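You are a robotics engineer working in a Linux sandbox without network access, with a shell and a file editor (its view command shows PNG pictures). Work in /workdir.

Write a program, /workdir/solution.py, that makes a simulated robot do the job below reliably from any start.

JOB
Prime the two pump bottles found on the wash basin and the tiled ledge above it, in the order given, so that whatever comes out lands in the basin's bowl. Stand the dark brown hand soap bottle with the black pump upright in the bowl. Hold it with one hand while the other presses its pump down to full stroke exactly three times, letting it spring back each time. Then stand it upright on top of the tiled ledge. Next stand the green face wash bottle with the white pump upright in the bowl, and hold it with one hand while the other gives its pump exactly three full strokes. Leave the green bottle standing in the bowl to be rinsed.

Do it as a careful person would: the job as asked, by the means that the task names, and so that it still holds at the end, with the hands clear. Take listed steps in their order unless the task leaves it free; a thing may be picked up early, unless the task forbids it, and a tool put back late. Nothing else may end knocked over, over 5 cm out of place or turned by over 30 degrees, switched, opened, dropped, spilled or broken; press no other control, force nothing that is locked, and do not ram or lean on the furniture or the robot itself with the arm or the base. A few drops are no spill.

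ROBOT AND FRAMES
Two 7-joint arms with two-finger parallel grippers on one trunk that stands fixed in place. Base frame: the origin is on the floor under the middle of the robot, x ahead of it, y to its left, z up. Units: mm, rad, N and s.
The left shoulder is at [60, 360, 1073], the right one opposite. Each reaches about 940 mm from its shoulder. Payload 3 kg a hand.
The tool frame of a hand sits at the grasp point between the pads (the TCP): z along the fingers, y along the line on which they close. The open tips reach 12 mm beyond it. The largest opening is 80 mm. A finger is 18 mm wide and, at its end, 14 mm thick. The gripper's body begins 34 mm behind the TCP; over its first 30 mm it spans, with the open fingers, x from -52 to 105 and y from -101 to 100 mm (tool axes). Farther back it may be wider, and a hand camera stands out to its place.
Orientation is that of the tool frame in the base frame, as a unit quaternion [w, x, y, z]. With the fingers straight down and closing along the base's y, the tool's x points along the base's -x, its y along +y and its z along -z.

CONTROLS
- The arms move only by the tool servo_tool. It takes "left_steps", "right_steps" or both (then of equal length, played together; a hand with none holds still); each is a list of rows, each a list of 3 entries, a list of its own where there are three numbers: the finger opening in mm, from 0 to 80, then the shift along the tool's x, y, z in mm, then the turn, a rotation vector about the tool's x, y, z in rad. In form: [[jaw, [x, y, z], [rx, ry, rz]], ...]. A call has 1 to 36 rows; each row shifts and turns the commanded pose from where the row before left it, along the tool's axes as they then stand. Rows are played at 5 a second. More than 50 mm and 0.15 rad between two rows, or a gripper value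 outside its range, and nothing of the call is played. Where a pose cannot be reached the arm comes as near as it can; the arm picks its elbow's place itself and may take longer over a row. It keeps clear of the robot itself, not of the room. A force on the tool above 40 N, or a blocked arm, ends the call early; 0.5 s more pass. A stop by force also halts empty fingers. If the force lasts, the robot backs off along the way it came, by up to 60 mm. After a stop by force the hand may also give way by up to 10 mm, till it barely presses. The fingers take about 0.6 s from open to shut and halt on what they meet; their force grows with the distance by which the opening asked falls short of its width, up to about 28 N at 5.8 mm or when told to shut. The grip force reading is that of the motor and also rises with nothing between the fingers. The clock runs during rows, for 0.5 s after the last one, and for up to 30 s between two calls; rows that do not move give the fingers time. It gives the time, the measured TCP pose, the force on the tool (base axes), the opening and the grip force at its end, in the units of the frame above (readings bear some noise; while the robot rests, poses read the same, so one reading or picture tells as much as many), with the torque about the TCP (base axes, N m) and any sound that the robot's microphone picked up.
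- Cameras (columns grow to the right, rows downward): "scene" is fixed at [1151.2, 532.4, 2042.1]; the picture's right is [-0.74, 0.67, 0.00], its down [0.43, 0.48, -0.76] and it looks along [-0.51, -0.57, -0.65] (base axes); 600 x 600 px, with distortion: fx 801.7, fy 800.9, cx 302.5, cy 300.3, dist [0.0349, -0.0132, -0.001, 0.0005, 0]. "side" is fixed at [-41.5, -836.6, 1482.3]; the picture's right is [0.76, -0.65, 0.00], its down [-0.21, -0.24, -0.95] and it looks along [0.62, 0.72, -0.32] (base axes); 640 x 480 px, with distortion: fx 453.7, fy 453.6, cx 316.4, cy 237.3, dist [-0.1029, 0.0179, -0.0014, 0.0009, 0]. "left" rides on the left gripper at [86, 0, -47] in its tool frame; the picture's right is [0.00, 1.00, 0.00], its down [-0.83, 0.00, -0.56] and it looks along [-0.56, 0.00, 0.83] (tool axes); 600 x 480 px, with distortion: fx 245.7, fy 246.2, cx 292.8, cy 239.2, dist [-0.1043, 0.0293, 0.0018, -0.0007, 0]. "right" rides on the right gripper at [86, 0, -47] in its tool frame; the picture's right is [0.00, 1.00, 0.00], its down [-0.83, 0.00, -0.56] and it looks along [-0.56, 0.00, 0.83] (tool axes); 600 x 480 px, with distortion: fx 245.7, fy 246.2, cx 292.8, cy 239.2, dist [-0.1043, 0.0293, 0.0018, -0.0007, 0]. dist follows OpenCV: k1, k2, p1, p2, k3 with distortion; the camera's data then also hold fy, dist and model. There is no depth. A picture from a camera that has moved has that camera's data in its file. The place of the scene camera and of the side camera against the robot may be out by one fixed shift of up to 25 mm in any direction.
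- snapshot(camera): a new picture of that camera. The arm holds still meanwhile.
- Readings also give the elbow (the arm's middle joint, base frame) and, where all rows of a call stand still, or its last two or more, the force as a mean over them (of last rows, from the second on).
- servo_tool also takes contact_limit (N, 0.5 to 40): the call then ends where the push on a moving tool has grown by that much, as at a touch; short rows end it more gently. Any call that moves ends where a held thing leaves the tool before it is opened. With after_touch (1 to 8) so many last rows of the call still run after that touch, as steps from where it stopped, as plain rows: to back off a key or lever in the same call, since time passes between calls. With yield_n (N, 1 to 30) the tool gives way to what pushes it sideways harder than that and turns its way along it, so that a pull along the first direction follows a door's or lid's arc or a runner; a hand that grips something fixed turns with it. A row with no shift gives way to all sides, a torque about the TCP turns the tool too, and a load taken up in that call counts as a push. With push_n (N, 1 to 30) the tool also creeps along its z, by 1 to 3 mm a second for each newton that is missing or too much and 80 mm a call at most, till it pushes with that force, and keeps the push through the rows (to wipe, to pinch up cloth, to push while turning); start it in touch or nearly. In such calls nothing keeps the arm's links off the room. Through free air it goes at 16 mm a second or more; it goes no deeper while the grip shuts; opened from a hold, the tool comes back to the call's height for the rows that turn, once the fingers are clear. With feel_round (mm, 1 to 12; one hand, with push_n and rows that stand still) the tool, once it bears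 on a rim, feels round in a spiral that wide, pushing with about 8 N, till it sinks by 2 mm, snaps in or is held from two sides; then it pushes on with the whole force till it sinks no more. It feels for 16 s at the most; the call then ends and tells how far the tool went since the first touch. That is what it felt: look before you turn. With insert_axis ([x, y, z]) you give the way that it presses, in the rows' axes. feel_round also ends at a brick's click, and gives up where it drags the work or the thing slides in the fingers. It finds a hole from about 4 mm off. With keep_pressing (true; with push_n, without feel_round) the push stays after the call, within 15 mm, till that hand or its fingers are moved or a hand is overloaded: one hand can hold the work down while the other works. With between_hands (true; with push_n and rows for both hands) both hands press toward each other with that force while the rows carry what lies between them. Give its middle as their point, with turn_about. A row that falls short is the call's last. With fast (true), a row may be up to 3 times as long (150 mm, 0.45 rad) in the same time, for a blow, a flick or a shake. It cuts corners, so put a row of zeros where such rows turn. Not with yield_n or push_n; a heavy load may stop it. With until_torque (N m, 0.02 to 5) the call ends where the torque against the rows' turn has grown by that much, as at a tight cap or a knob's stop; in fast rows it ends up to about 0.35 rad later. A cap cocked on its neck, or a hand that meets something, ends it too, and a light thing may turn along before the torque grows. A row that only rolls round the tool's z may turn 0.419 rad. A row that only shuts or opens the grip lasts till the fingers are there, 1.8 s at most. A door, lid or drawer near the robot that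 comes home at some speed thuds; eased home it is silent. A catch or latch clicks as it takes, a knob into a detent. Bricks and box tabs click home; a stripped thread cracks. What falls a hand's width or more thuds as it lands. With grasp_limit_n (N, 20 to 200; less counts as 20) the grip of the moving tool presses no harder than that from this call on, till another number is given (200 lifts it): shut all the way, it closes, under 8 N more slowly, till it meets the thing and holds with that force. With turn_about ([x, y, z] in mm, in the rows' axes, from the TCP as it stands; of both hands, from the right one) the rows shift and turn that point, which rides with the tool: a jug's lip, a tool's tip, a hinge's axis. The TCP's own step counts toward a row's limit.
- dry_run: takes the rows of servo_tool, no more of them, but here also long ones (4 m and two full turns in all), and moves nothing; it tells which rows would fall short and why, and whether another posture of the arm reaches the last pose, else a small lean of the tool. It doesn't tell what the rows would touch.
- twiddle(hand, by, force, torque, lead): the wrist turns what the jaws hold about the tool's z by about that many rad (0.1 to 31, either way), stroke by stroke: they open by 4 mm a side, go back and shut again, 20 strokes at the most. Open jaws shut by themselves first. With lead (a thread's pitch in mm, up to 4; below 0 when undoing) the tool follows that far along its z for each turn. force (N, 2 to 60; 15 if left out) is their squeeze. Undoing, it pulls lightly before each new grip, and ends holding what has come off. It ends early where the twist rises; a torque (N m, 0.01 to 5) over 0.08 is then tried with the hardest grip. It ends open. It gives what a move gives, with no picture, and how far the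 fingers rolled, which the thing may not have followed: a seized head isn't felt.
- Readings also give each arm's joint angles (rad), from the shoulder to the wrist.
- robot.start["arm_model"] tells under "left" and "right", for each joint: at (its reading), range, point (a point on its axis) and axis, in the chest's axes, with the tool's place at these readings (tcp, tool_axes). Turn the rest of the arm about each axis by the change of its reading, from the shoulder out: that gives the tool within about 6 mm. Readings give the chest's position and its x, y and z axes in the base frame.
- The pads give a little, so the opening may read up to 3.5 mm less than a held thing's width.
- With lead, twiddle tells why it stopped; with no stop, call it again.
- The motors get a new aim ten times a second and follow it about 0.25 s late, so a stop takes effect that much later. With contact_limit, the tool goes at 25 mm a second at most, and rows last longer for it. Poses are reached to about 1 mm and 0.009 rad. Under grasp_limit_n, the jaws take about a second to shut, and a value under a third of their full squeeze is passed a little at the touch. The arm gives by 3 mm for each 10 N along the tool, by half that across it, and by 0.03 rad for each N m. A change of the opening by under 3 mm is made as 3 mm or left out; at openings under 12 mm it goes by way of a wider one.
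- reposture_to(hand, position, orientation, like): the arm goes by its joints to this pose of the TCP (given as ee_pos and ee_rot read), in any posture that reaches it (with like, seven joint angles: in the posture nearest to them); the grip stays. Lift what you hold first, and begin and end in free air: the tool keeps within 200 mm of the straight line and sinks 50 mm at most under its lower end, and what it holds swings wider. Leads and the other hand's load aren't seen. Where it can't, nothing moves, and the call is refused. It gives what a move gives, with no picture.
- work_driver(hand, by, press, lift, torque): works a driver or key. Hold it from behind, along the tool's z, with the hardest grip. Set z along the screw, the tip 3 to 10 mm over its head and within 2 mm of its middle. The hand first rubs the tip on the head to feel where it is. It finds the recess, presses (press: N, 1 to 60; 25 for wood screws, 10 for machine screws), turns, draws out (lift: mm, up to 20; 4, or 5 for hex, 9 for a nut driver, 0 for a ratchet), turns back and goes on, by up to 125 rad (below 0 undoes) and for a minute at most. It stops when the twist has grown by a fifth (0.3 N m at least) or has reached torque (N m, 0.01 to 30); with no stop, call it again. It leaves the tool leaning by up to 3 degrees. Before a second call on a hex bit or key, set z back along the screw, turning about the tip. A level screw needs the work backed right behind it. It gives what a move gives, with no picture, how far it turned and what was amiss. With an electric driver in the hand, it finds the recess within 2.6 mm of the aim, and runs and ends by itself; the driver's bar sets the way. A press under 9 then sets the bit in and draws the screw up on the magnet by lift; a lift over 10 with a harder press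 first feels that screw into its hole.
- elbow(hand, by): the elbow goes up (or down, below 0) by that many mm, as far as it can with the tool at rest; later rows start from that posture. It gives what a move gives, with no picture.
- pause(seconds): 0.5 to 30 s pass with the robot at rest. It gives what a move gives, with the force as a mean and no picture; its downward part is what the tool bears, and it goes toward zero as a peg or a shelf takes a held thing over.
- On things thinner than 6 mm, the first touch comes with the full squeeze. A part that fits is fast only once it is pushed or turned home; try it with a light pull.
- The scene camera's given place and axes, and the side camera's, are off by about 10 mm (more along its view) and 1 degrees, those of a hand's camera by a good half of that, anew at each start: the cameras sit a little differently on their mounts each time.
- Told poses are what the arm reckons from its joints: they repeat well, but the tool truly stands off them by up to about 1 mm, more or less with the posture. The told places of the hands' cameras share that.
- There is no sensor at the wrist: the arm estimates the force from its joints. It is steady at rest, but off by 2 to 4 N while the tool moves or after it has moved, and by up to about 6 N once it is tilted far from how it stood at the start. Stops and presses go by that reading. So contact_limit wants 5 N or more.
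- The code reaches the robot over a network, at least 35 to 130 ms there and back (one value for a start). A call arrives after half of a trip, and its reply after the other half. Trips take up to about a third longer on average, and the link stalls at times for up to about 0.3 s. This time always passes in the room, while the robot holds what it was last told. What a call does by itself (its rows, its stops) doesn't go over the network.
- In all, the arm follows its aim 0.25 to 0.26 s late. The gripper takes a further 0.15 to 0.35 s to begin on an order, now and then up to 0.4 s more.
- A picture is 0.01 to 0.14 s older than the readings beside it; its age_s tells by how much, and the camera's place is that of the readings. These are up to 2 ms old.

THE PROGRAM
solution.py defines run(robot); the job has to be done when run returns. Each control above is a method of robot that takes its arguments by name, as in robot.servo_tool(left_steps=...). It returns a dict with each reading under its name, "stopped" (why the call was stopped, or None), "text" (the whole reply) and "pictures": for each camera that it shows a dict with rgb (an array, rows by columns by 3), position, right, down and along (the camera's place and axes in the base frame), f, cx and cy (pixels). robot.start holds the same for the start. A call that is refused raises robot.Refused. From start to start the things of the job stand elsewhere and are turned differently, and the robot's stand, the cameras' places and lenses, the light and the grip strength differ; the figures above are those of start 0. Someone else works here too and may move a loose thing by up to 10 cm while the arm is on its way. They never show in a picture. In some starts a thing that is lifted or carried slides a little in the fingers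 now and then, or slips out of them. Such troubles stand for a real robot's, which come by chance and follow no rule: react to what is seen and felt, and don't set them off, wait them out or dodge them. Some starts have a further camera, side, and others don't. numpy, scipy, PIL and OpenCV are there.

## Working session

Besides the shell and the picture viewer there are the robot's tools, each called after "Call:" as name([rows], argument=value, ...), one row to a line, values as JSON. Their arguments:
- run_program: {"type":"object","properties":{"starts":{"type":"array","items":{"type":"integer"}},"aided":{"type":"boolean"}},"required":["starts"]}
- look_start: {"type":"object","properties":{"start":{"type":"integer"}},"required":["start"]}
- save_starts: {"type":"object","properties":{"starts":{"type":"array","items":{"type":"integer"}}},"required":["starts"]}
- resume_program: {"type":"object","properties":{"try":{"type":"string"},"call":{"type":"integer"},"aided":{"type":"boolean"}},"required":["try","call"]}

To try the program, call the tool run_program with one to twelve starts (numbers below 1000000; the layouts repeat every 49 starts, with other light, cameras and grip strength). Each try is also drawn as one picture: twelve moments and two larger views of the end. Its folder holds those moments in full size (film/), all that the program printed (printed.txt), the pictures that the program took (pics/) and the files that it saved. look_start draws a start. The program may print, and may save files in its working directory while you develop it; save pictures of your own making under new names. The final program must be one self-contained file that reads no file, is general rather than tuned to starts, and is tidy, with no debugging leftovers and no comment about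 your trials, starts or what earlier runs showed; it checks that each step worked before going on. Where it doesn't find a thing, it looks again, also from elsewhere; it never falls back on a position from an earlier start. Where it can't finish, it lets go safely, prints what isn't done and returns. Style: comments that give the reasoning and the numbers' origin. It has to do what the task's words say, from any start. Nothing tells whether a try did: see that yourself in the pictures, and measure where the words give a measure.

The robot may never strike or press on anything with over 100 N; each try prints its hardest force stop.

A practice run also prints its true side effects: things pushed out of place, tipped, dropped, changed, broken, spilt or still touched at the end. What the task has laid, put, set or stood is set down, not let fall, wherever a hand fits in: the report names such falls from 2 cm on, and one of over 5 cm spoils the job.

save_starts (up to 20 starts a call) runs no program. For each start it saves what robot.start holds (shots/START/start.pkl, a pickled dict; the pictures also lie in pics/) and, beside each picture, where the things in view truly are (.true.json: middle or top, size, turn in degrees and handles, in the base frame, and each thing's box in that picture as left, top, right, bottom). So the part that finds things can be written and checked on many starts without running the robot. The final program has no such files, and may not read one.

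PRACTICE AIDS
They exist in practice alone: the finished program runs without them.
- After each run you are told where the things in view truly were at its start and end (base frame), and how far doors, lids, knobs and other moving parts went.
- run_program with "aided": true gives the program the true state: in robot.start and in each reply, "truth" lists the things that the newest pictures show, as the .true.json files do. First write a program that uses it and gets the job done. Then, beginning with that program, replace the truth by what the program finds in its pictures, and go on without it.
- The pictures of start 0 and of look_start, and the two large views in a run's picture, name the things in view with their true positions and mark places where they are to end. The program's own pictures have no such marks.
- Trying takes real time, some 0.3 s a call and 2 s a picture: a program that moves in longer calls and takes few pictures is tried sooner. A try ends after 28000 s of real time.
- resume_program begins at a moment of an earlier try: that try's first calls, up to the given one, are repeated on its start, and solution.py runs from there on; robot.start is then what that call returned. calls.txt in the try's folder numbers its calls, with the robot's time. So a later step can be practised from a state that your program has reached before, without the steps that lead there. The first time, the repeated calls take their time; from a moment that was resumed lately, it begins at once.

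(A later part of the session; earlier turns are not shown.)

Call:
run_program(starts=[99,103,111,126,128,146,107,117,132,121,105,138], aided=true)

```text
start 99: the program ran to its end; ended at 337 s after 175 calls; force stops 0; side effects: none; picture: runs/013_start99/film.png
truly, at the start (base frame, mm): hand soap bottle middle [603.0, 50.0, 949.0], turned -125.0 degrees; wash basin bowl top [360.0, 205.0, 766.0], turned 180.0 degrees; hand soap pump middle [604.0, 56.0, 1041.0], slid to -0.0 (shut 0.0, open 11.0); tiled ledge top [750.0, -150.0, 1195.0], turned 180.0 degrees; face wash bottle middle [773.0, 304.0, 1261.0], turned 80.0 degrees; face wash pump middle [778.0, 303.0, 1349.0], slid to -0.0 (shut 0.0, open 11.0)
truly, at the end (base frame, mm): hand soap bottle middle [719.0, 47.0, 1264.0], turned -77.0 degrees; wash basin bowl top [360.0, 205.0, 766.0], turned 180.0 degrees; hand soap pump middle [715.0, 51.0, 1356.0], slid to -0.0 (shut 0.0, open 11.0); tiled ledge top [750.0, -150.0, 1195.0], turned 180.0 degrees; face wash bottle middle [320.0, 206.0, 833.0], turned -30.0 degrees; face wash pump middle [317.0, 202.0, 921.0], slid to -0.0 (shut 0.0, open 11.0)
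truly, parts that move: hand soap pump slides from 0 (shut) to 11 (open) mm: -0 at the start, -0 to 11 on the way, -0 at the end; face wash pump slides from 0 (shut) to 11 (open) mm: -0 at the start, -0 to 11 on the way, -0 at the end; dental wall cabinet right door turns from 0 (shut) to 100 (open) degrees: 0 at the start, 0 to 0 on the way, 0 at the end; basin tap lever turns from 0 (shut) to 24 (open) degrees: -0 at the start, -0 to -0 on the way, -0 at the end; basin tap collar turns from -45 (shut) to 45 (open) degrees: 0 at the start, 0 to 0 on the way, 0 at the end; full flush key slides from 0 (shut) to 5 (open) mm: -0 at the start, -0 to -0 on the way, -0 at the end; short flush key slides from 0 (shut) to 5 (open) mm: -0 at the start, -0 to -0 on the way, -0 at the end
  home left [ 0.5 -0.3  0.1  1.1  0.   2.3  0.6] True
  home right [ 0.7  0.   0.2  0.8 -0.   2.4  0.8] True
-- move hand soap left m113 (240,-155,1013 b3 t20 top) (-39,-2,900 b120 t20 top) 20.1
  stage left off 0.01 merit 60
  grip left 58.0 28.6 24.9 [-0.9, 3.3, -2.8]
  lifted 28.6 [-0.3, 4.2, -7.2]
    left hand soap [592.0, 51.0, 985.0] -125.0 0
  over 28.6 [-2.3, 1.2, -1.7]
    left hand soap [321.0, 205.0, 921.0] -8.0 1
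  down stopped in row 14 (left hand): [-0.3  0.1 -0.6] [-2.0, 2.3, -0.3] 28.6
  placed [-0.3 -0.9 -0.5] 0
  home left [ 0.2  0.2  0.7  2.2 -0.2  2.  -0. ] True
-- prime left m133 (-39,4,899 b-110 t20 und) (-40,1,936 b80 t55 und) 75.9
  stage left off 0.01 merit 53
  grip left 58 28.0 24.7 [-0.8, 0.2, 0.3]
  stage right off 0.01 merit 60
    push 17.2 2.8    push 23.8 0.1    push 30.5 -0.0
    push 17.5 2.8    push 23.5 -0.0    push 30.7 -0.1
    push 19.1 2.9    push 24.8 0.3    push 28.5 0.3    push 33.0 0.2
  home right [ 0.7 -0.   0.5  2.3  0.5  0.3 -0.6] True
  home left [ 0.1 -0.5 -0.6  2.8  0.6  1.6 -2.5] True
-- move hand soap left m119 (-39,-2,899 b110 t20 top) (358,-162,1328 b40 t20 top) 151.2
  stage left off 0.01 merit 60
  grip left 58.0 28.4 24.8 [-2.0, 2.2, 0.1]
  lifted 28.4 [-2.0, 1.2, -2.9]
    left hand soap [319.0, 207.0, 871.0] -7.0 1
  over 28.4 [-2.2, 3.5, -5.1]
    left hand soap [720.0, 46.0, 1311.0] -77.0 1
  down stopped in row 15 (left hand): [-1.   0.5 -0.1] [-1.7, 5.1, -1.9] 28.4
  placed [ 2.2 -0.5  0. ] 1
  home left [ 0.7  0.4  0.3  1.1 -1.3  1.7 -1.6] True
-- move face wash left m102 (410,99,1321 b-10 t20 und) (-39,2,892 b-120 t20 und) 202.2
  stage left off 0.02 merit 60
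  grip left 58.0 28.8 25.2 [-1.6, 2.6, -3.1]
  lifted 28.8 [0.8, 3.7, -7.7]
    left face wash [762.0, 305.0, 1296.0] 81.0 0
  over 28.8 [0.0, -1.4, -2.4]
    left face wash [319.0, 206.0, 953.0] -30.0 0
  down stopped in row 14 (left hand): [ 0.3  0.1 -0.1] [0.1, -0.5, -2.7] 28.8
  placed [-0.9 -0.5  0.5] 0
  home left [ 0.5 -0.4 -0.8  2.7  0.6  1.6 -2.5] True
-- prime left m139 (-39,3,893 b-120 t20 und) (-40,1,929 b60 t55 top) 266.5
  stage left off 0.03 merit 53
  grip left 58 28.8 25.1 [-0.7, -0.5, 0.2]
  stage right off 0.01 merit 60
    push 14.4 0.8    push 26.6 0.2    push 30.6 0.2
    push 16.3 1.6    push 26.1 -0.0    push 32.5 -0.0
    push 18.0 1.3    push 27.1 -0.1    push 31.3 -0.1
  home right [ 0.6 -0.1  0.6  2.3 -0.3  0.3 -2.6] True
  home left [ 0.3 -0.2 -0.5  2.7  0.7  1.6 -2.6] True
calls 175 cpu 53

start 103: the program ran to its end; ended at 566 s after 267 calls; force stops 1, the hardest at 43 N; side effects: none; picture: runs/013_start103/film.png
truly, at the start (base frame, mm): hand soap bottle middle [427.0, -380.0, 949.0], turned -83.0 degrees; wash basin bowl top [400.0, -110.0, 766.0], turned 135.0 degrees; hand soap pump middle [423.0, -375.0, 1041.0], slid to -0.0 (shut 0.0, open 11.0); tiled ledge top [424.0, -636.0, 1195.0], turned 135.0 degrees; face wash bottle middle [470.0, -503.0, 1261.0], turned 16.0 degrees; face wash pump middle [471.0, -509.0, 1349.0], slid to -0.0 (shut 0.0, open 11.0)
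truly, at the end (base frame, mm): hand soap bottle middle [658.0, -340.0, 1264.0], turned -25.0 degrees; wash basin bowl top [400.0, -110.0, 766.0], turned 135.0 degrees; hand soap pump middle [651.0, -341.0, 1356.0], slid to -0.0 (shut 0.0, open 11.0); tiled ledge top [424.0, -636.0, 1195.0], turned 135.0 degrees; face wash bottle middle [350.0, -172.0, 833.0], turned -18.0 degrees; face wash pump middle [348.0, -177.0, 921.0], slid to -0.0 (shut 0.0, open 11.0); nose spray cap middle [518.0, -608.0, 1277.0], turned -170.0 degrees; nose spray bottle middle [518.0, -608.0, 1229.0], turned -170.0 degrees; hay fever tablet box middle [463.0, -699.0, 1283.0], turned -141.0 degrees; cotton pad box middle [449.0, -694.0, 1229.0], turned 133.0 degrees; deodorant cap middle [236.0, -799.0, 1306.0], turned -165.0 degrees
truly, parts that move: hand soap pump slides from 0 (shut) to 11 (open) mm: -0 at the start, -0 to 11 on the way, -0 at the end; face wash pump slides from 0 (shut) to 11 (open) mm: -0 at the start, -0 to 11 on the way, -0 at the end; basin tap lever turns from 0 (shut) to 24 (open) degrees: -0 at the start, -0 to -0 on the way, -0 at the end; basin tap collar turns from -45 (shut) to 45 (open) degrees: 0 at the start, 0 to 0 on the way, 0 at the end; full flush key slides from 0 (shut) to 5 (open) mm: -0 at the start, -0 to -0 on the way, -0 at the end
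d soap bottle', 'centre': [382.0, -393.0, 951.0], 'size': [68.0, 49.0, 139.0], 'yaw': -93.0, 'tilt': 5, 'foot_top_z': [878.0, 1024.0]}
  home left [0.6 0.6 0.6 1.7 2.5 0.7 0.2] True
    left hand soap [385.0, -400.0, 949.0] -93.0 0
-- move hand soap right m72 (187,-210,1011 b-80 t20 top) (-42,2,900 b-55 t20 top) 256.2
  stage right off 0.03 merit 46
  grip right 58.0 27.8 33.9 [-1.8, 3.7, 1.2]
  lifted 27.8 [-1.2, 2.3, -0.4]
    right hand soap [375.0, -391.0, 983.0] -92.0 1
  over 27.8 [-2.3, 1.5, -1.5]
    right hand soap [373.0, -83.0, 941.0] -68.0 1
  down stopped in row 13 (right hand) [-0.4  0.   0.8] [-2.1, 1.5, 1.9] 27.8
  placed [-0.3  1.4 -0.5] 1
  home right [ 0.5  0.9  0.8  1.3 -0.7  2.4 -0. ] True
-- prime right m132 (-38,1,899 b-124 t10 top) (-40,-1,936 b6 t55 top) 313.1
  stage right off 0.01 merit 52
  grip right 58 28.0 34.6 [-1.0, 1.6, 3.1]
  stage left off 0.03 merit 59
    push 16.9 1.0    push 32.1 0.5
    push 17.7 1.1    push 31.3 0.4
    push 18.7 1.1    push 31.3 0.6
  home left [ 0.8 -0.3  0.2  2.5 -0.4  0.4 -2.5] True
  home right [0.2 0.9 0.5 1.3 0.4 2.3 0.7] True
-- move hand soap right m119 (-40,1,899 b-74 t20 top) (343,21,1328 b-30 t20 top) 382.9
  stage right off 0.02 merit 60
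  grip right 58.0 28.5 34.2 [-2.7, 1.7, 2.9]
  lifted 28.5 [-3.0, 1.3, -1.7]
    right hand soap [370.0, -82.0, 871.0] -67.0 0
  over 28.5 [-3.1, 1.3, -1.0]
    right hand soap [659.0, -341.0, 1307.0] -25.0 1
  down stopped in row 14 (right hand) [-1.2 -0.8  0.3] [-1.3, 1.2, 4.0] 28.5
  placed [0.1 0.2 0. ] -2
  home right [ 0.5  0.1  0.1  1.4 -1.2  1.9 -1.5] True
-- move face wash right m120 (325,-227,1321 b-29 t20 top) (9,-77,892 b-65 t20 top) 436.8
  stage right off 0.00 merit 60
  grip right 58.0 28.5 34.1 [-2.9, 0.2, 1.5]
  lifted 28.5 [-2.3, 0.1, -2.4]
    right face wash [462.0, -495.0, 1295.0] 16.0 1
  over 28.5 [-2.6, 0.8, 1.7]
    right face wash [348.0, -177.0, 928.0] -17.0 1
  down stopped in row 11 (right hand) [0.1 0.9 3.8] [-3.5, 1.2, 4.2] 28.5
  placed [-0.1 -1.6  0.5] 3
  home right [ 0.5  0.7  0.7  1.6 -0.4  2.2  0.1] True
-- prime left m140 (8,-78,892 b-82 t10 und) (8,-81,928 b-62 t90 und) 494.6
  stage left off 0.01 merit 52
  grip left 58 27.5 33.6 [0.7, -1.1, -1.7]
  stage right off 0.02 merit 54
    push 16.1 -0.8    push 33.8 -0.9
    push 19.6 -0.6    push 33.8 -1.0
    push 19.1 -0.7    push 32.7 -1.0
  home right [ 1.5 -1.  -0.7  2.7 -0.6  1.4 -3.2] True
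  home left [ 0.6  0.2 -0.1  2.2  1.4  1.5 -2.5] True
calls 267 cpu 136

start 111: the program ran to its end; ended at 343 s after 171 calls; force stops 0; side effects: none; picture: runs/013_start111/film.png
truly, at the start (base frame, mm): hand soap bottle middle [647.0, -15.0, 949.0], turned -13.0 degrees; wash basin bowl top [410.0, 155.0, 766.0], turned 180.0 degrees; hand soap pump middle [641.0, -17.0, 1041.0], slid to -0.0 (shut 0.0, open 11.0); tiled ledge top [800.0, -200.0, 1195.0], turned 180.0 degrees; face wash bottle middle [766.0, -69.0, 1261.0], turned -72.0 degrees; face wash pump middle [761.0, -71.0, 1349.0], slid to -0.0 (shut 0.0, open 11.0)
truly, at the end (base frame, mm): hand soap bottle middle [756.0, 214.0, 1264.0], turned 131.0 degrees; wash basin bowl top [410.0, 155.0, 766.0], turned 180.0 degrees; hand soap pump middle [761.0, 212.0, 1356.0], slid to -0.0 (shut 0.0, open 11.0); tiled ledge top [800.0, -200.0, 1195.0], turned 180.0 degrees; face wash bottle middle [381.0, 210.0, 833.0], turned -142.0 degrees; face wash pump middle [378.0, 214.0, 921.0], slid to -0.0 (shut 0.0, open 11.0)
truly, parts that move: hand soap pump slides from 0 (shut) to 11 (open) mm: -0 at the start, -0 to 11 on the way, -0 at the end; face wash pump slides from 0 (shut) to 11 (open) mm: -0 at the start, -0 to 11 on the way, -0 at the end; dental wall cabinet right door turns from 0 (shut) to 100 (open) degrees: 0 at the start, 0 to 0 on the way, 0 at the end; basin tap lever turns from 0 (shut) to 24 (open) degrees: -0 at the start, -0 to -0 on the way, -0 at the end; basin tap collar turns from -45 (shut) to 45 (open) degrees: 0 at the start, 0 to 0 on the way, 0 at the end; full flush key slides from 0 (shut) to 5 (open) mm: -0 at the start, -0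 to -0 on the way, -0 at the end; electric toothbrush power button slides from 0 (shut) to 3 (open) mm: -0 at the start, -0 to -0 on the way, -0 at the end
  home left [ 0.5  0.   0.3  0.7 -0.   2.4  0.8] True
  home right [ 0.3 -0.2  0.4  1.   0.1  2.3  0.7] True
-- move hand soap right m58 (235,-168,1013 b-45 t20 top) (-42,-2,900 b40 t20 top) 18.7
  stage right off 0.01 merit 43
  grip right 58.0 27.8 34.9 [0.6, -1.1, 1.0]
  lifted 27.8 [2.3, -1.0, -4.4]
    right hand soap [635.0, -15.0, 985.0] -13.0 0
  over 27.8 [1.2, 0.8, -3.4]
    right hand soap [370.0, 156.0, 887.0] 72.0 0
  down stopped in row 14 (right hand) [ 0.3  0.7 -0. ] [1.1, 1.8, 1.0] 27.8
  placed [ 0.   0.  -0.5] 0
  home right [ 0.5 -0.5  0.9  2.7 -2.1  0.5 -0.4] True
-- prime left m139 (-39,3,899 b-110 t20 und) (-40,-0,936 b70 t55 und) 78.1
  stage left off 0.01 merit 57
  grip left 58 27.5 35.5 [-0.2, -3.3, -0.5]
  stage right off 0.02 merit 59
    push 14.6 1.2    push 26.4 0.3    push 32.5 0.2
    push 14.7 1.7    push 27.8 0.2    push 30.8 0.1
    push 15.9 0.8    push 27.0 0.3    push 31.2 0.2
  home right [ 0.5 -0.1  0.6  2.5  0.6  0.2 -0.7] True
  home left [ 0.5 -0.2 -0.6  2.6  0.9  1.5 -2.5] True
-- move hand soap left m114 (-39,2,899 b-120 t20 top) (344,62,1328 b-60 t20 top) 150.9
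  stage left off 0.02 merit 59
  grip left 58.0 28.5 35.1 [-0.4, -1.1, -1.9]
  lifted 28.5 [0.3, -2.7, -5.0]
    left hand soap [370.0, 155.0, 872.0] 71.0 0
  over 28.5 [2.2, -3.7, -5.2]
    left hand soap [756.0, 215.0, 1308.0] 131.0 1
  down stopped in row 14 (left hand): [ 0.5 -0.5 -0.1] [4.8, -3.5, -1.6] 28.5
  placed [ 1.3 -0.6  0. ] -1
  home left [-0.2 -0.1 -0.   1.7  1.2  1.3  1.7] True
-- move face wash left m105 (355,-222,1321 b-62 t30 und) (-28,57,892 b-130 t30 und) 199.6
  stage left off 0.02 merit 60
  grip left 58.0 28.5 34.9 [2.4, -2.5, 0.4]
  lifted 28.5 [3.0, -2.5, -5.8]
    left face wash [754.0, -68.0, 1295.0] -74.0 0
  over 28.5 [-1.0, -2.0, -2.9]
    left face wash [383.0, 210.0, 942.0] -142.0 0
  down stopped in row 13 (left hand): [ 0.2 -1.1  0.2] [-1.1, -2.4, -2.2] 28.5
  placed [-0.6 -0.8  0.5] -2
  home left [ 0.3 -0.1 -0.5  2.4  0.6  1.7 -2.6] True
-- prime right m140 (-28,52,892 b108 t10 und) (-29,55,928 b-82 t90 top) 266.8
  stage right off 0.02 merit 51
  grip right 58 27.5 34.4 [-2.1, 1.2, 2.7]
  stage left off 0.01 merit 55
    push 16.3 -0.5    push 35.6 -1.0
    push 16.3 -0.5    push 32.4 -0.9
    push 17.0 -0.5    push 33.2 -0.7
  home left [ 1.7 -1.2 -1.   2.7 -0.9  1.5 -3.3] True
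  home right [ 0.9  0.2 -0.2  2.3  1.8  1.2 -2.5] True
calls 171 cpu 57

start 126: the program ran to its end; ended at 407 s after 201 calls; force stops 0; side effects: none; picture: runs/013_start126/film.png
truly, at the start (base frame, mm): hand soap bottle middle [605.0, -70.0, 949.0], turned -28.0 degrees; wash basin bowl top [360.0, 155.0, 766.0], turned 180.0 degrees; hand soap pump middle [599.0, -70.0, 1041.0], slid to -0.0 (shut 0.0, open 11.0); tiled ledge top [750.0, -200.0, 1195.0], turned 180.0 degrees; face wash bottle middle [710.0, 102.0, 1261.0], turned 98.0 degrees; face wash pump middle [715.0, 102.0, 1349.0], slid to -0.0 (shut 0.0, open 11.0)
truly, at the end (base frame, mm): hand soap bottle middle [720.0, 377.0, 1264.0], turned -49.0 degrees; wash basin bowl top [360.0, 155.0, 766.0], turned 180.0 degrees; hand soap pump middle [715.0, 379.0, 1356.0], slid to -0.0 (shut 0.0, open 11.0); tiled ledge top [750.0, -200.0, 1195.0], turned 180.0 degrees; face wash bottle middle [371.0, 236.0, 833.0], turned 161.0 degrees; face wash pump middle [373.0, 241.0, 921.0], slid to -0.0 (shut 0.0, open 11.0)
truly, parts that move: hand soap pump slides from 0 (shut) to 11 (open) mm: -0 at the start, -0 to 11 on the way, -0 at the end; face wash pump slides from 0 (shut) to 11 (open) mm: -0 at the start, -0 to 11 on the way, -0 at the end; dental wall cabinet right door turns from 0 (shut) to 100 (open) degrees: 0 at the start, 0 to 0 on the way, 0 at the end; basin tap lever turns from 0 (shut) to 24 (open) degrees: -0 at the start, -0 to -0 on the way, -0 at the end; basin tap collar turns from -45 (shut) to 45 (open) degrees: 0 at the start, 0 to 0 on the way, 0 at the end; full flush key slides from 0 (shut) to 5 (open) mm: -0 at the start, -0 to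 -0 on the way, -0 at the end
 hand soap [582.0, -43.0, 1033.0] -88.0 0
  down stopped in row 15 (left hand): [-0.5 -0.7 -0.2] [0.4, 2.3, -2.3] 27.6
  placed [0.5 0.9 0. ] 0
  home left [ 1.  -0.2 -0.   2.6 -2.4  1.  -0.5] True
-- move hand soap left m115 (218,-201,1013 b20 t20 top) (-39,-2,900 b120 t20 top) 93.5
  stage left off 0.02 merit 60
  grip left 58.0 27.4 29.9 [-1.0, 2.4, 0.3]
  lifted 27.4 [-1.4, 2.4, -5.6]
    left hand soap [568.0, -45.0, 984.0] -88.0 0
  over 27.4 [0.4, -0.3, -1.4]
    left hand soap [320.0, 153.0, 920.0] 12.0 0
  down stopped in row 14 (left hand): [-0.2  0.8  1.4] [0.4, 1.2, -1.1] 27.4
  placed [-2.3  1.9 -0.5] 0
  home left [ 0.2  0.5  0.8  1.9 -0.3  2.1  0.1] True
-- prime left m135 (-36,3,899 b-110 t20 und) (-37,-0,936 b70 t55 und) 151.8
  stage left off 0.01 merit 54
  grip left 58 28.6 30.7 [1.7, 2.8, 1.1]
  stage right off 0.01 merit 58
    push 17.8 1.2    push 26.3 0.6    push 30.5 0.6
    push 17.1 1.8    push 28.0 0.4    push 29.9 0.4
    push 17.5 1.5    push 27.9 0.5    push 31.9 0.5
  home right [ 1.  -0.2  0.3  2.6  0.2  0.2 -0.2] True
  home left [ 0.3 -0.3 -0.5  2.8  0.9  1.5 -2.5] True
-- move hand soap left m120 (-36,-2,899 b120 t20 top) (359,218,1328 b60 t20 top) 222.9
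  stage left off 0.01 merit 60
  grip left 58.0 27.5 30.2 [-0.4, 0.4, 0.3]
  lifted 27.5 [1.2, 1.5, -3.5]
    left hand soap [324.0, 156.0, 871.0] 11.0 0
  over 27.5 [0.4, 1.9, -3.8]
    left hand soap [720.0, 375.0, 1311.0] -49.0 0
  down stopped in row 15 (left hand): [ 0.1  0.8 -0.2] [0.4, 1.4, 0.3] 27.5
  placed [ 0.7 -1.9  0. ] -1
  home left [ 0.3 -0.2  0.1  1.8 -1.2  1.5 -1.6] True
-- move face wash left m109 (347,-53,1321 b8 t20 top) (9,77,892 b70 t20 top) 272.1
  stage left off 0.01 merit 60
  grip left 58.0 28.7 30.0 [-0.2, 2.1, 0.8]
  lifted 28.7 [-0.4, 3.5, -6.0]
    left face wash [698.0, 102.0, 1295.0] 98.0 0
  over 28.7 [-1.8, 0.6, -0.3]
    left face wash [370.0, 231.0, 881.0] 161.0 1
  down stopped in row 14 (left hand): [-0.   0.1  0.8] [-1.3, 1.9, -1.8] 28.6
  placed [-0.   0.   0.5] 0
  home left [ 0.6 -0.1  0.5  2.6 -0.7  1.7 -0.5] True
-- prime right m138 (10,77,892 b90 t10 und) (10,80,928 b100 t90 und) 334.4
  stage right off 0.03 merit 51
  grip right 58 27.5 29.8 [-1.7, -1.6, -0.7]
  stage left off 0.01 merit 54
    push 16.4 -0.5    push 34.7 -1.0
    push 18.2 -0.1    push 32.7 -0.9
    push 20.2 -0.6    push 33.0 -0.9
  home left [ 1.4 -1.3 -0.8  2.8 -0.8  1.6 -3.4] True
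  home right [ 0.6  0.2  0.3  2.4  2.4  0.9 -2.8] True
calls 201 cpu 71

start 128: the program ran to its end; ended at 393 s after 194 calls; force stops 0; side effects: none; picture: runs/013_start128/film.png
truly, at the start (base frame, mm): hand soap bottle middle [611.0, -59.0, 949.0], turned -28.0 degrees; wash basin bowl top [360.0, 105.0, 766.0], turned 180.0 degrees; hand soap pump middle [605.0, -59.0, 1041.0], slid to -0.0 (shut 0.0, open 11.0); tiled ledge top [750.0, -250.0, 1195.0], turned 180.0 degrees; face wash bottle middle [750.0, -22.0, 1261.0], turned -113.0 degrees; face wash pump middle [745.0, -20.0, 1349.0], slid to -0.0 (shut 0.0, open 11.0)
truly, at the end (base frame, mm): hand soap bottle middle [706.0, 286.0, 1264.0], turned -38.0 degrees; wash basin bowl top [360.0, 105.0, 766.0], turned 180.0 degrees; hand soap pump middle [699.0, 287.0, 1356.0], slid to -0.0 (shut 0.0, open 11.0); tiled ledge top [750.0, -250.0, 1195.0], turned 180.0 degrees; face wash bottle middle [321.0, 104.0, 833.0], turned -41.0 degrees; face wash pump middle [317.0, 100.0, 921.0], slid to -0.0 (shut 0.0, open 11.0)
truly, parts that move: hand soap pump slides from 0 (shut) to 11 (open) mm: -0 at the start, -0 to 11 on the way, -0 at the end; face wash pump slides from 0 (shut) to 11 (open) mm: -0 at the start, -0 to 11 on the way, -0 at the end; basin tap lever turns from 0 (shut) to 24 (open) degrees: -0 at the start, -0 to -0 on the way, -0 at the end; basin tap collar turns from -45 (shut) to 45 (open) degrees: 0 at the start, 0 to 0 on the way, 0 at the end; full flush key slides from 0 (shut) to 5 (open) mm: -0 at the start, -0 to -0 on the way, -0 at the end; dental wall cabinet right door turns from 0 (shut) to 100 (open) degrees: 0 at the start,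 0 to 0 on the way, 0 at the end
8.0 1
  over 28.4 [2.8, -2.6, -2.7]
    left hand soap [581.0, -66.0, 1072.0] -58.0 1
  down stopped in row 14 (left hand): [ 0.7 -0.  -0.1] [4.9, -2.6, -0.8] 28.4
  placed [0. 0. 0.] -0
  home left [ 0.1 -0.   1.   2.4 -2.1  1.2 -0.6] True
-- move hand soap left m112 (220,-172,1013 b50 t20 top) (-39,-2,900 b120 t20 top) 74.9
  stage left off 0.00 merit 59
  grip left 58.0 27.5 24.2 [1.8, -1.0, -2.1]
  lifted 27.5 [4.1, -1.8, -5.4]
    left hand soap [570.0, -65.0, 985.0] -58.0 0
  over 27.5 [0.7, 1.5, -6.0]
    left hand soap [321.0, 105.0, 971.0] 12.0 0
  down stopped in row 13 (left hand): [-0.3 -0.4  0.2] [1.8, 1.7, -3.2] 27.5
  placed [ 1.3  1.5 -0.5] 0
  home left [ 0.5  0.6  0.6  1.6 -0.2  2.3  0.1] True
-- prime left m132 (-39,1,899 b-110 t20 und) (-40,-2,936 b70 t55 und) 136.8
  stage left off 0.01 merit 54
  grip left 58 28.6 24.3 [-1.5, -0.1, -0.3]
  stage right off 0.00 merit 55
    push 21.6 0.5    push 32.7 0.3
    push 17.9 1.3    push 33.8 0.4
    push 19.3 0.9    push 32.2 0.4
  home right [ 0.3 -0.5  0.9  2.6  1.   0.5 -0.8] True
  home left [ 0.4 -0.4 -0.4  2.8  1.   1.4 -2.4] True
-- move hand soap left m120 (-39,-4,899 b120 t20 top) (344,177,1328 b70 t20 top) 203.9
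  stage left off 0.01 merit 60
  grip left 58.0 27.5 24.0 [1.0, 0.3, -3.6]
  lifted 27.5 [1.5, 0.9, -6.8]
    left hand soap [320.0, 103.0, 870.0] 11.0 0
  over 27.5 [2.0, -1.1, -7.0]
    left hand soap [704.0, 287.0, 1305.0] -38.0 0
  down stopped in row 11 (left hand): [-0.1  0.1  6.4] [4.4, -1.1, -3.4] 27.5
  placed [-0.8 -1.2  0. ] -0
  home left [ 0.1  0.2  0.7  1.3 -1.3  2.  -1.5] True
-- move face wash right m111 (388,-129,1321 b47 t20 und) (-39,-2,892 b120 t20 und) 260.6
  stage right off 0.04 merit 60
  grip right 58.0 28.6 24.0 [-2.1, 1.0, 0.3]
  lifted 28.6 [-1.8, 0.8, -3.1]
    right face wash [739.0, -23.0, 1296.0] -113.0 1
  over 28.6 [0.6, -2.3, -5.0]
    right face wash [320.0, 105.0, 946.0] -40.0 0
  down stopped in row 14 (right hand) [ 0.1 -1.   0.1] [1.7, -2.0, -5.3] 28.6
  placed [0.8 0.6 0.5] 0
  home right [ 0.7 -0.  -0.   2.5  1.4  1.2 -2.4] True
-- prime left m134 (-39,1,893 b-120 t20 und) (-40,-1,929 b80 t55 und) 326.3
  stage left off 0.01 merit 52
  grip left 58 28.4 24.1 [-2.1, 0.8, 0.0]
  stage right off 0.01 merit 59
    push 20.0 1.9    push 30.5 0.9
    push 21.0 1.6    push 29.6 0.9
    push 18.2 1.7    push 29.5 0.7
  home right [ 0.6 -0.3  0.6  2.5  0.8  0.4 -0.8] True
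  home left [ 0.5 -0.3 -0.5  2.7  0.9  1.5 -2.5] True
calls 194 cpu 75

start 146: the program ran to its end; ended at 356 s after 169 calls; force stops 0; side effects: none; picture: runs/013_start146/film.png
truly, at the start (base frame, mm): hand soap bottle middle [615.0, -42.0, 949.0], turned 8.0 degrees; wash basin bowl top [360.0, 105.0, 766.0], turned 180.0 degrees; hand soap pump middle [610.0, -45.0, 1041.0], slid to -0.0 (shut 0.0, open 11.0); tiled ledge top [750.0, -250.0, 1195.0], turned 180.0 degrees; face wash bottle middle [761.0, 231.0, 1261.0], turned 95.0 degrees; face wash pump middle [766.0, 231.0, 1349.0], slid to -0.0 (shut 0.0, open 11.0)
truly, at the end (base frame, mm): hand soap bottle middle [705.0, -136.0, 1264.0], turned 81.0 degrees; wash basin bowl top [360.0, 105.0, 766.0], turned 180.0 degrees; hand soap pump middle [707.0, -142.0, 1356.0], slid to -0.0 (shut 0.0, open 11.0); tiled ledge top [750.0, -250.0, 1195.0], turned 180.0 degrees; face wash bottle middle [331.0, 159.0, 833.0], turned -169.0 degrees; face wash pump middle [330.0, 164.0, 921.0], slid to -0.0 (shut 0.0, open 11.0)
truly, parts that move: hand soap pump slides from 0 (shut) to 11 (open) mm: -0 at the start, -0 to 11 on the way, -0 at the end; face wash pump slides from 0 (shut) to 11 (open) mm: -0 at the start, -0 to 11 on the way, -0 at the end; dental wall cabinet right door turns from 0 (shut) to 100 (open) degrees: 0 at the start, 0 to 0 on the way, 0 at the end; vanity mirror glass turns from 0 (shut) to 50 (open) degrees: 0 at the start, 0 to 0 on the way, 0 at the end; basin tap lever turns from 0 (shut) to 24 (open) degrees: -0 at the start, -0 to -0 on the way, -0 at the end; basin tap collar turns from -45 (shut) to 45 (open) degrees: 0 at the start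, 0 to 0 on the way, 0 at the end
  home left [ 0.4 -0.3  0.2  1.1  0.1  2.3  0.6] True
  home right [0.7 0.  0.1 0.8 0.  2.4 0.8] True
-- move hand soap left m74 (252,-146,1013 b-24 t20 top) (-42,-2,900 b50 t20 top) 23.7
  stage left off 0.02 merit 48
  grip left 58.0 27.8 23.7 [0.6, 0.2, -3.7]
  lifted 27.8 [0.6, 0.8, -6.3]
    left hand soap [603.0, -42.0, 985.0] 8.0 0
  over 27.8 [1.9, 0.8, -6.6]
    left hand soap [321.0, 107.0, 970.0] 82.0 0
  down stopped in row 14 (left hand): [ 0.  -0.1 -0. ] [3.0, 1.2, -3.4] 27.8
  placed [-2.2 -0.3 -0.5] -0
  home left [ 0.8  0.2  0.6  2.3 -0.8  1.8 -0.4] True
-- prime left m133 (-40,5,899 b-110 t20 und) (-41,2,936 b80 t55 und) 86.0
  stage left off 0.02 merit 54
  grip left 58 28.5 24.2 [-0.8, -0.3, -0.7]
  stage right off 0.02 merit 59
    push 15.2 0.6    push 31.6 0.1
    push 18.7 0.2    push 31.2 -0.0
    push 17.6 0.4    push 30.4 0.3
  home right [ 1.  -0.3  0.3  2.5  0.5  0.3 -0.6] True
  home left [ 0.6 -0.4 -0.6  2.8  0.9  1.4 -2.4] True
-- move hand soap right m120 (-43,2,900 b10 t40 top) (343,-240,1329 b10 t40 top) 159.1
  stage right off 0.01 merit 59
  grip right 58.0 27.6 23.9 [0.4, -1.8, 0.3]
  lifted 27.6 [1.1, -1.9, -2.6]
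    right hand soap [318.0, 107.0, 870.0] 81.0 0
  over 27.6 [-1.3, -1.0, -2.5]
    right hand soap [709.0, -134.0, 1309.0] 81.0 0
  down stopped in row 16 (right hand) [-0.3 -0.1 -0.3] [0.6, -1.4, -2.6] 27.6
  placed [ 0.9 -0.3  0. ] -1
  home right [ 0.4 -0.4  0.   1.9 -0.3  0.8 -2.8] True
-- move face wash left m115 (398,126,1321 b5 t20 top) (-30,52,892 b100 t20 top) 210.7
  stage left off 0.01 merit 60
  grip left 58.0 28.8 24.6 [2.9, 2.1, -0.6]
  lifted 28.8 [2.3, 0.0, -7.9]
    left face wash [749.0, 230.0, 1296.0] 95.0 0
  over 28.8 [0.4, -0.2, -4.5]
    left face wash [331.0, 159.0, 924.0] -170.0 0
  down stopped in row 14 (left hand): [-0.3  0.2 -0.6] [1.4, 1.1, -4.5] 28.8
  placed [0.  0.  0.5] 0
  home left [ 0.7  0.5  0.4  1.9 -0.4  2.  -0.1] True
-- prime right m136 (-30,52,892 b90 t10 und) (-30,55,928 b-80 t90 top) 273.9
  stage right off 0.09 merit 48
  grip right 58 28.3 23.5 [0.7, -1.0, -1.9]
  stage left off 0.02 merit 53
    push 18.2 0.8    push 27.9 -0.5    push 33.7 -0.6
    push 18.8 1.0    push 29.2 -0.7
    push 19.0 0.6    push 30.5 -0.5
  home left [ 1.5 -1.  -0.8  2.7 -0.7  1.3 -3.3] True
  home right [ 1.  -0.  -0.   2.6  2.4  1.  -2.8] True
calls 169 cpu 53

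start 107: the program ran to its end; ended at 336 s after 176 calls; force stops 1, the hardest at 40 N; side effects: none; picture: runs/013_start107/film.png
truly, at the start (base frame, mm): hand soap bottle middle [603.0, 79.0, 949.0], turned 54.0 degrees; wash basin bowl top [360.0, 255.0, 766.0], turned -180.0 degrees; hand soap pump middle [602.0, 73.0, 1041.0], slid to -0.0 (shut 0.0, open 11.0); tiled ledge top [750.0, -100.0, 1195.0], turned -180.0 degrees; face wash bottle middle [692.0, 89.0, 1261.0], turned -56.0 degrees; face wash pump middle [688.0, 86.0, 1349.0], slid to -0.0 (shut 0.0, open 11.0)
truly, at the end (base frame, mm): hand soap bottle middle [705.0, 355.0, 1264.0], turned 106.0 degrees; wash basin bowl top [360.0, 255.0, 766.0], turned -180.0 degrees; hand soap pump middle [709.0, 351.0, 1356.0], slid to -0.0 (shut 0.0, open 11.0); tiled ledge top [750.0, -100.0, 1195.0], turned -180.0 degrees; face wash bottle middle [321.0, 255.0, 833.0], turned 11.0 degrees; face wash pump middle [322.0, 250.0, 921.0], slid to -0.0 (shut 0.0, open 11.0)
truly, parts that move: hand soap pump slides from 0 (shut) to 11 (open) mm: -0 at the start, -0 to 11 on the way, -0 at the end; face wash pump slides from 0 (shut) to 11 (open) mm: -0 at the start, -0 to 11 on the way, -0 at the end; basin tap lever turns from 0 (shut) to 24 (open) degrees: -0 at the start, -0 to -0 on the way, -0 at the end; basin tap collar turns from -45 (shut) to 45 (open) degrees: 0 at the start, 0 to 0 on the way, 0 at the end; full flush key slides from 0 (shut) to 5 (open) mm: -0 at the start, -0 to -0 on the way, -0 at the end; short flush key slides from 0 (shut) to 5 (open) mm: -0 at the start, -0 to -0 on the way, -0 at the end
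  home left [ 0.5 -0.4  0.1  1.2  0.   2.3  0.6] True
  home right [ 0.5 -0.1  0.2  0.9  0.   2.3  0.8] True
-- move hand soap left m106 (240,-177,1013 b12 t20 top) (-31,-57,900 b60 t20 top) 19.1
  stage left off 0.01 merit 60
  grip left 58.0 27.8 31.8 [0.3, 2.4, 0.7]
  lifted 27.8 [-0.6, 3.3, -3.6]
    left hand soap [592.0, 79.0, 985.0] 54.0 1
  over 27.8 [3.5, 3.1, -2.1]
    left hand soap [330.0, 201.0, 951.0] 101.0 0
  down stopped in row 14 (left hand): [1.1 0.  0.1] [1.8, 1.4, 1.7] 27.8
  placed [ 0.6  0.8 -0.5] 0
  home left [ 0.7 -0.1  0.5  2.6 -0.7  1.6 -0.5] True
-- prime left m137 (-28,-52,899 b-100 t10 und) (-29,-55,935 b70 t90 top) 77.3
  stage left off 0.02 merit 46
  grip left 58 28.3 31.7 [-1.4, 1.0, 2.3]
  stage right off 0.01 merit 59
    push 15.9 1.8    push 23.9 -0.7    push 29.6 -0.8
    push 15.9 2.3    push 22.0 -0.5    push 30.3 -0.6
    push 16.4 2.5    push 23.9 -0.6    push 29.7 -0.6
  home right [ 0.8  0.1  0.4  2.  -0.1  1.  -3.1] True
  home left [ 0.4 -0.2 -0.9  2.8  0.8  1.6 -2.6] True
-- move hand soap left m106 (-30,-58,899 b70 t20 top) (344,97,1328 b70 t20 top) 151.5
  stage left off 0.02 merit 55
  grip left 58.0 27.7 32.3 [2.6, 0.7, 1.1]
  lifted 27.7 [3.1, 3.1, -2.8]
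    left hand soap [331.0, 202.0, 871.0] 103.0 0
  over 27.4 [2.9, 0.7, -2.3]
    left hand soap [707.0, 353.0, 1310.0] 105.0 0
  down stopped in row 15 (left hand): [-0.1  0.5 -0.6] [2.9, 4.4, 0.6] 27.4
  placed [0. 0. 0.] 4
  home left [ 0.1  0.2  0.5  1.2 -1.4  1.8 -1.6] True
-- move face wash left m100 (328,-170,1277 b44 t30 top) (-38,-5,848 b110 t30 top) 196.2
  stage left off 0.02 merit 57
  grip left 80.0 62.6 32.3 [2.0, 2.6, -0.1]
  lifted 62.6 [3.2, 1.2, -5.2]
    left face wash [680.0, 89.0, 1296.0] -56.0 0
  over 62.6 [3.7, 0.6, -2.3]
    left face wash [321.0, 255.0, 900.0] 10.0 0
  down stopped in row 13 (left hand): [-0.6  0.1  0.7] [4.5, 2.9, -0.5] 62.6
  placed [0.  0.  0.5] 0
  home left [ 0.  -0.1  0.9  2.4 -0.3  1.8 -0.3] True
-- prime left m135 (-39,2,893 b-120 t20 und) (-40,-0,929 b70 t55 und) 259.9
  stage left off 0.02 merit 54
  grip left 58 28.6 32.0 [-0.4, 0.2, 2.8]
  stage right off 0.03 merit 60
    push 17.0 2.4    push 24.4 0.5    push 30.6 0.5
    push 15.6 1.9    push 24.3 0.4    push 30.3 0.4
    push 16.5 2.5    push 10.7 6.3    push 17.5 1.2    push 27.0 0.4    push 31.4 0.3
  home right [ 0.2  0.1  1.1  2.2 -0.2  0.3  0.2] True
  home left [ 0.6 -0.3 -0.9  2.6  0.6  1.7 -2.6] True
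calls 176 cpu 50

start 117: the program ran to its end; ended at 369 s after 169 calls; force stops 0; side effects: none; picture: runs/013_start117/film.png
truly, at the start (base frame, mm): hand soap bottle middle [638.0, 107.0, 949.0], turned -112.0 degrees; wash basin bowl top [410.0, 155.0, 766.0], turned -180.0 degrees; hand soap pump middle [638.0, 113.0, 1041.0], slid to -0.0 (shut 0.0, open 11.0); tiled ledge top [800.0, -200.0, 1195.0], turned -180.0 degrees; face wash bottle middle [784.0, 0.0, 1261.0], turned -160.0 degrees; face wash pump middle [782.0, 5.0, 1349.0], slid to -0.0 (shut 0.0, open 11.0)
truly, at the end (base frame, mm): hand soap bottle middle [754.0, 294.0, 1264.0], turned -99.0 degrees; wash basin bowl top [410.0, 155.0, 766.0], turned -180.0 degrees; hand soap pump middle [752.0, 300.0, 1356.0], slid to -0.0 (shut 0.0, open 11.0); tiled ledge top [800.0, -200.0, 1195.0], turned -180.0 degrees; face wash bottle middle [420.0, 234.0, 833.0], turned -161.0 degrees; face wash pump middle [419.0, 239.0, 921.0], slid to -0.0 (shut 0.0, open 11.0)
truly, parts that move: hand soap pump slides from 0 (shut) to 11 (open) mm: -0 at the start, -0 to 11 on the way, -0 at the end; face wash pump slides from 0 (shut) to 11 (open) mm: -0 at the start, -0 to 11 on the way, -0 at the end; dental wall cabinet right door turns from 0 (shut) to 100 (open) degrees: 0 at the start, 0 to 0 on the way, 0 at the end; vanity mirror glass turns from 0 (shut) to 50 (open) degrees: 0 at the start, 0 to 0 on the way, 0 at the end; full flush key slides from 0 (shut) to 5 (open) mm: -0 at the start, -0 to -0 on the way, -0 at the end; basin tap lever turns from 0 (shut) to 24 (open) degrees: -0 at the start, -0 to -0 on the way, -0 at the end; basin tap collar turns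 from -45 (shut) to 45 (open) degrees: 0 at the start, 0 to 0 on the way, 0 at the end; short flush key slides from 0 (shut) to 5 (open) mm: -0 at the start, -0 to -0 on the way, -0 at the end
  home left [ 0.7 -0.2  0.   1.   0.   2.3  0.7] True
  home right [ 0.5 -0.2  0.2  1.   0.   2.3  0.7] True
-- move hand soap left m99 (226,-50,1013 b46 t20 top) (-31,52,900 b70 t20 top) 23.3
  stage left off 0.01 merit 56
  grip left 58.0 28.5 25.6 [-0.3, -4.3, -0.8]
  lifted 28.5 [0.9, -3.8, -5.9]
    left hand soap [626.0, 107.0, 984.0] -111.0 0
  over 28.5 [3.4, -2.6, -5.5]
    left hand soap [379.0, 210.0, 982.0] -87.0 1
  down stopped in row 13 (left hand): [0.1 0.4 0.8] [2.1, -3.3, -2.3] 28.5
  placed [ 0.9 -0.5 -0.5] 1
  home left [ 0.3 -0.1  0.9  2.5 -0.6  1.8 -0.6] True
-- prime right m144 (-29,53,899 b111 t10 und) (-30,56,935 b121 t90 und) 83.1
  stage right off 0.04 merit 53
  grip right 58 28.6 25.7 [0.4, 2.8, 1.6]
  stage left off 0.01 merit 55
    push 17.6 -0.8    push 30.7 -1.5
    push 17.5 -1.0    push 30.0 -1.4
    push 16.6 -1.0    push 32.8 -1.5
  home left [ 1.5 -1.3 -0.8  2.6 -0.8  1.6 -3. ] True
  home right [ 0.7  0.1  0.1  2.4  1.8  1.2 -2.5] True
-- move hand soap left m121 (-30,53,899 b81 t20 top) (344,137,1328 b70 t20 top) 163.3
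  stage left off 0.02 merit 60
  grip left 58.0 28.5 26.1 [0.0, -2.6, -2.8]
  lifted 28.5 [0.8, -3.8, -6.5]
    left hand soap [378.0, 211.0, 871.0] -88.0 0
  over 28.5 [1.4, -2.3, -4.7]
    left hand soap [755.0, 297.0, 1312.0] -98.0 0
  down stopped in row 15 (left hand): [-1.3 -0.7 -1. ] [1.0, -3.6, -4.1] 28.5
  placed [-0.6  1.3  0. ] -1
  home left [ 0.1  0.5  0.6  1.  -1.5  1.9 -1.6] True
-- move face wash right m118 (372,-156,1321 b20 t30 top) (8,79,892 b20 t30 top) 217.4
  stage right off 0.02 merit 60
  grip right 58.0 27.4 26.0 [1.0, 1.7, 1.3]
  lifted 27.4 [1.6, 2.1, -5.3]
    right face wash [772.0, 0.0, 1290.0] -160.0 1
  over 27.4 [-0.1, 1.2, -4.0]
    right face wash [421.0, 240.0, 912.0] -161.0 0
  down stopped in row 13 (right hand) [ 0.6 -0.5  2.4] [0.1, -0.3, -4.8] 27.4
  placed [-1.3 -0.6  0.5] -0
  home right [ 0.5  0.2  0.8  2.3 -1.7  0.9 -0.9] True
-- prime right m142 (11,76,892 b90 t10 und) (11,79,928 b110 t90 und) 289.0
  stage right off 0.01 merit 52
  grip right 58 27.6 26.2 [0.2, 3.3, -1.8]
  stage left off 0.01 merit 55
    push 16.5 -0.2    push 27.8 -1.5    push 33.9 -1.5
    push 17.9 0.1    push 31.1 -1.7
    push 16.4 -0.1    push 31.9 -1.3
  home left [ 1.4 -1.2 -0.8  2.7 -0.8  1.6 -3.3] True
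  home right [ 0.6  0.1  0.3  2.4  2.3  0.9 -2.7] True
calls 169 cpu 65

start 132: the program ran to its end; ended at 361 s after 174 calls; force stops 4, the hardest at 40 N; side effects: none; picture: runs/013_start132/film.png
truly, at the start (base frame, mm): hand soap bottle middle [595.0, -140.0, 949.0], turned 108.0 degrees; wash basin bowl top [360.0, 105.0, 766.0], turned -180.0 degrees; hand soap pump middle [600.0, -144.0, 1041.0], slid to -0.0 (shut 0.0, open 11.0); tiled ledge top [750.0, -250.0, 1195.0], turned -180.0 degrees; face wash bottle middle [683.0, 165.0, 1261.0], turned 171.0 degrees; face wash pump middle [684.0, 170.0, 1349.0], slid to -0.0 (shut 0.0, open 11.0)
truly, at the end (base frame, mm): hand soap bottle middle [705.0, -35.0, 1264.0], turned 151.0 degrees; wash basin bowl top [360.0, 105.0, 766.0], turned -180.0 degrees; hand soap pump middle [712.0, -35.0, 1356.0], slid to -0.0 (shut 0.0, open 11.0); tiled ledge top [750.0, -250.0, 1195.0], turned -180.0 degrees; face wash bottle middle [367.0, 185.0, 833.0], turned 167.0 degrees; face wash pump middle [368.0, 190.0, 921.0], slid to -0.0 (shut 0.0, open 11.0)
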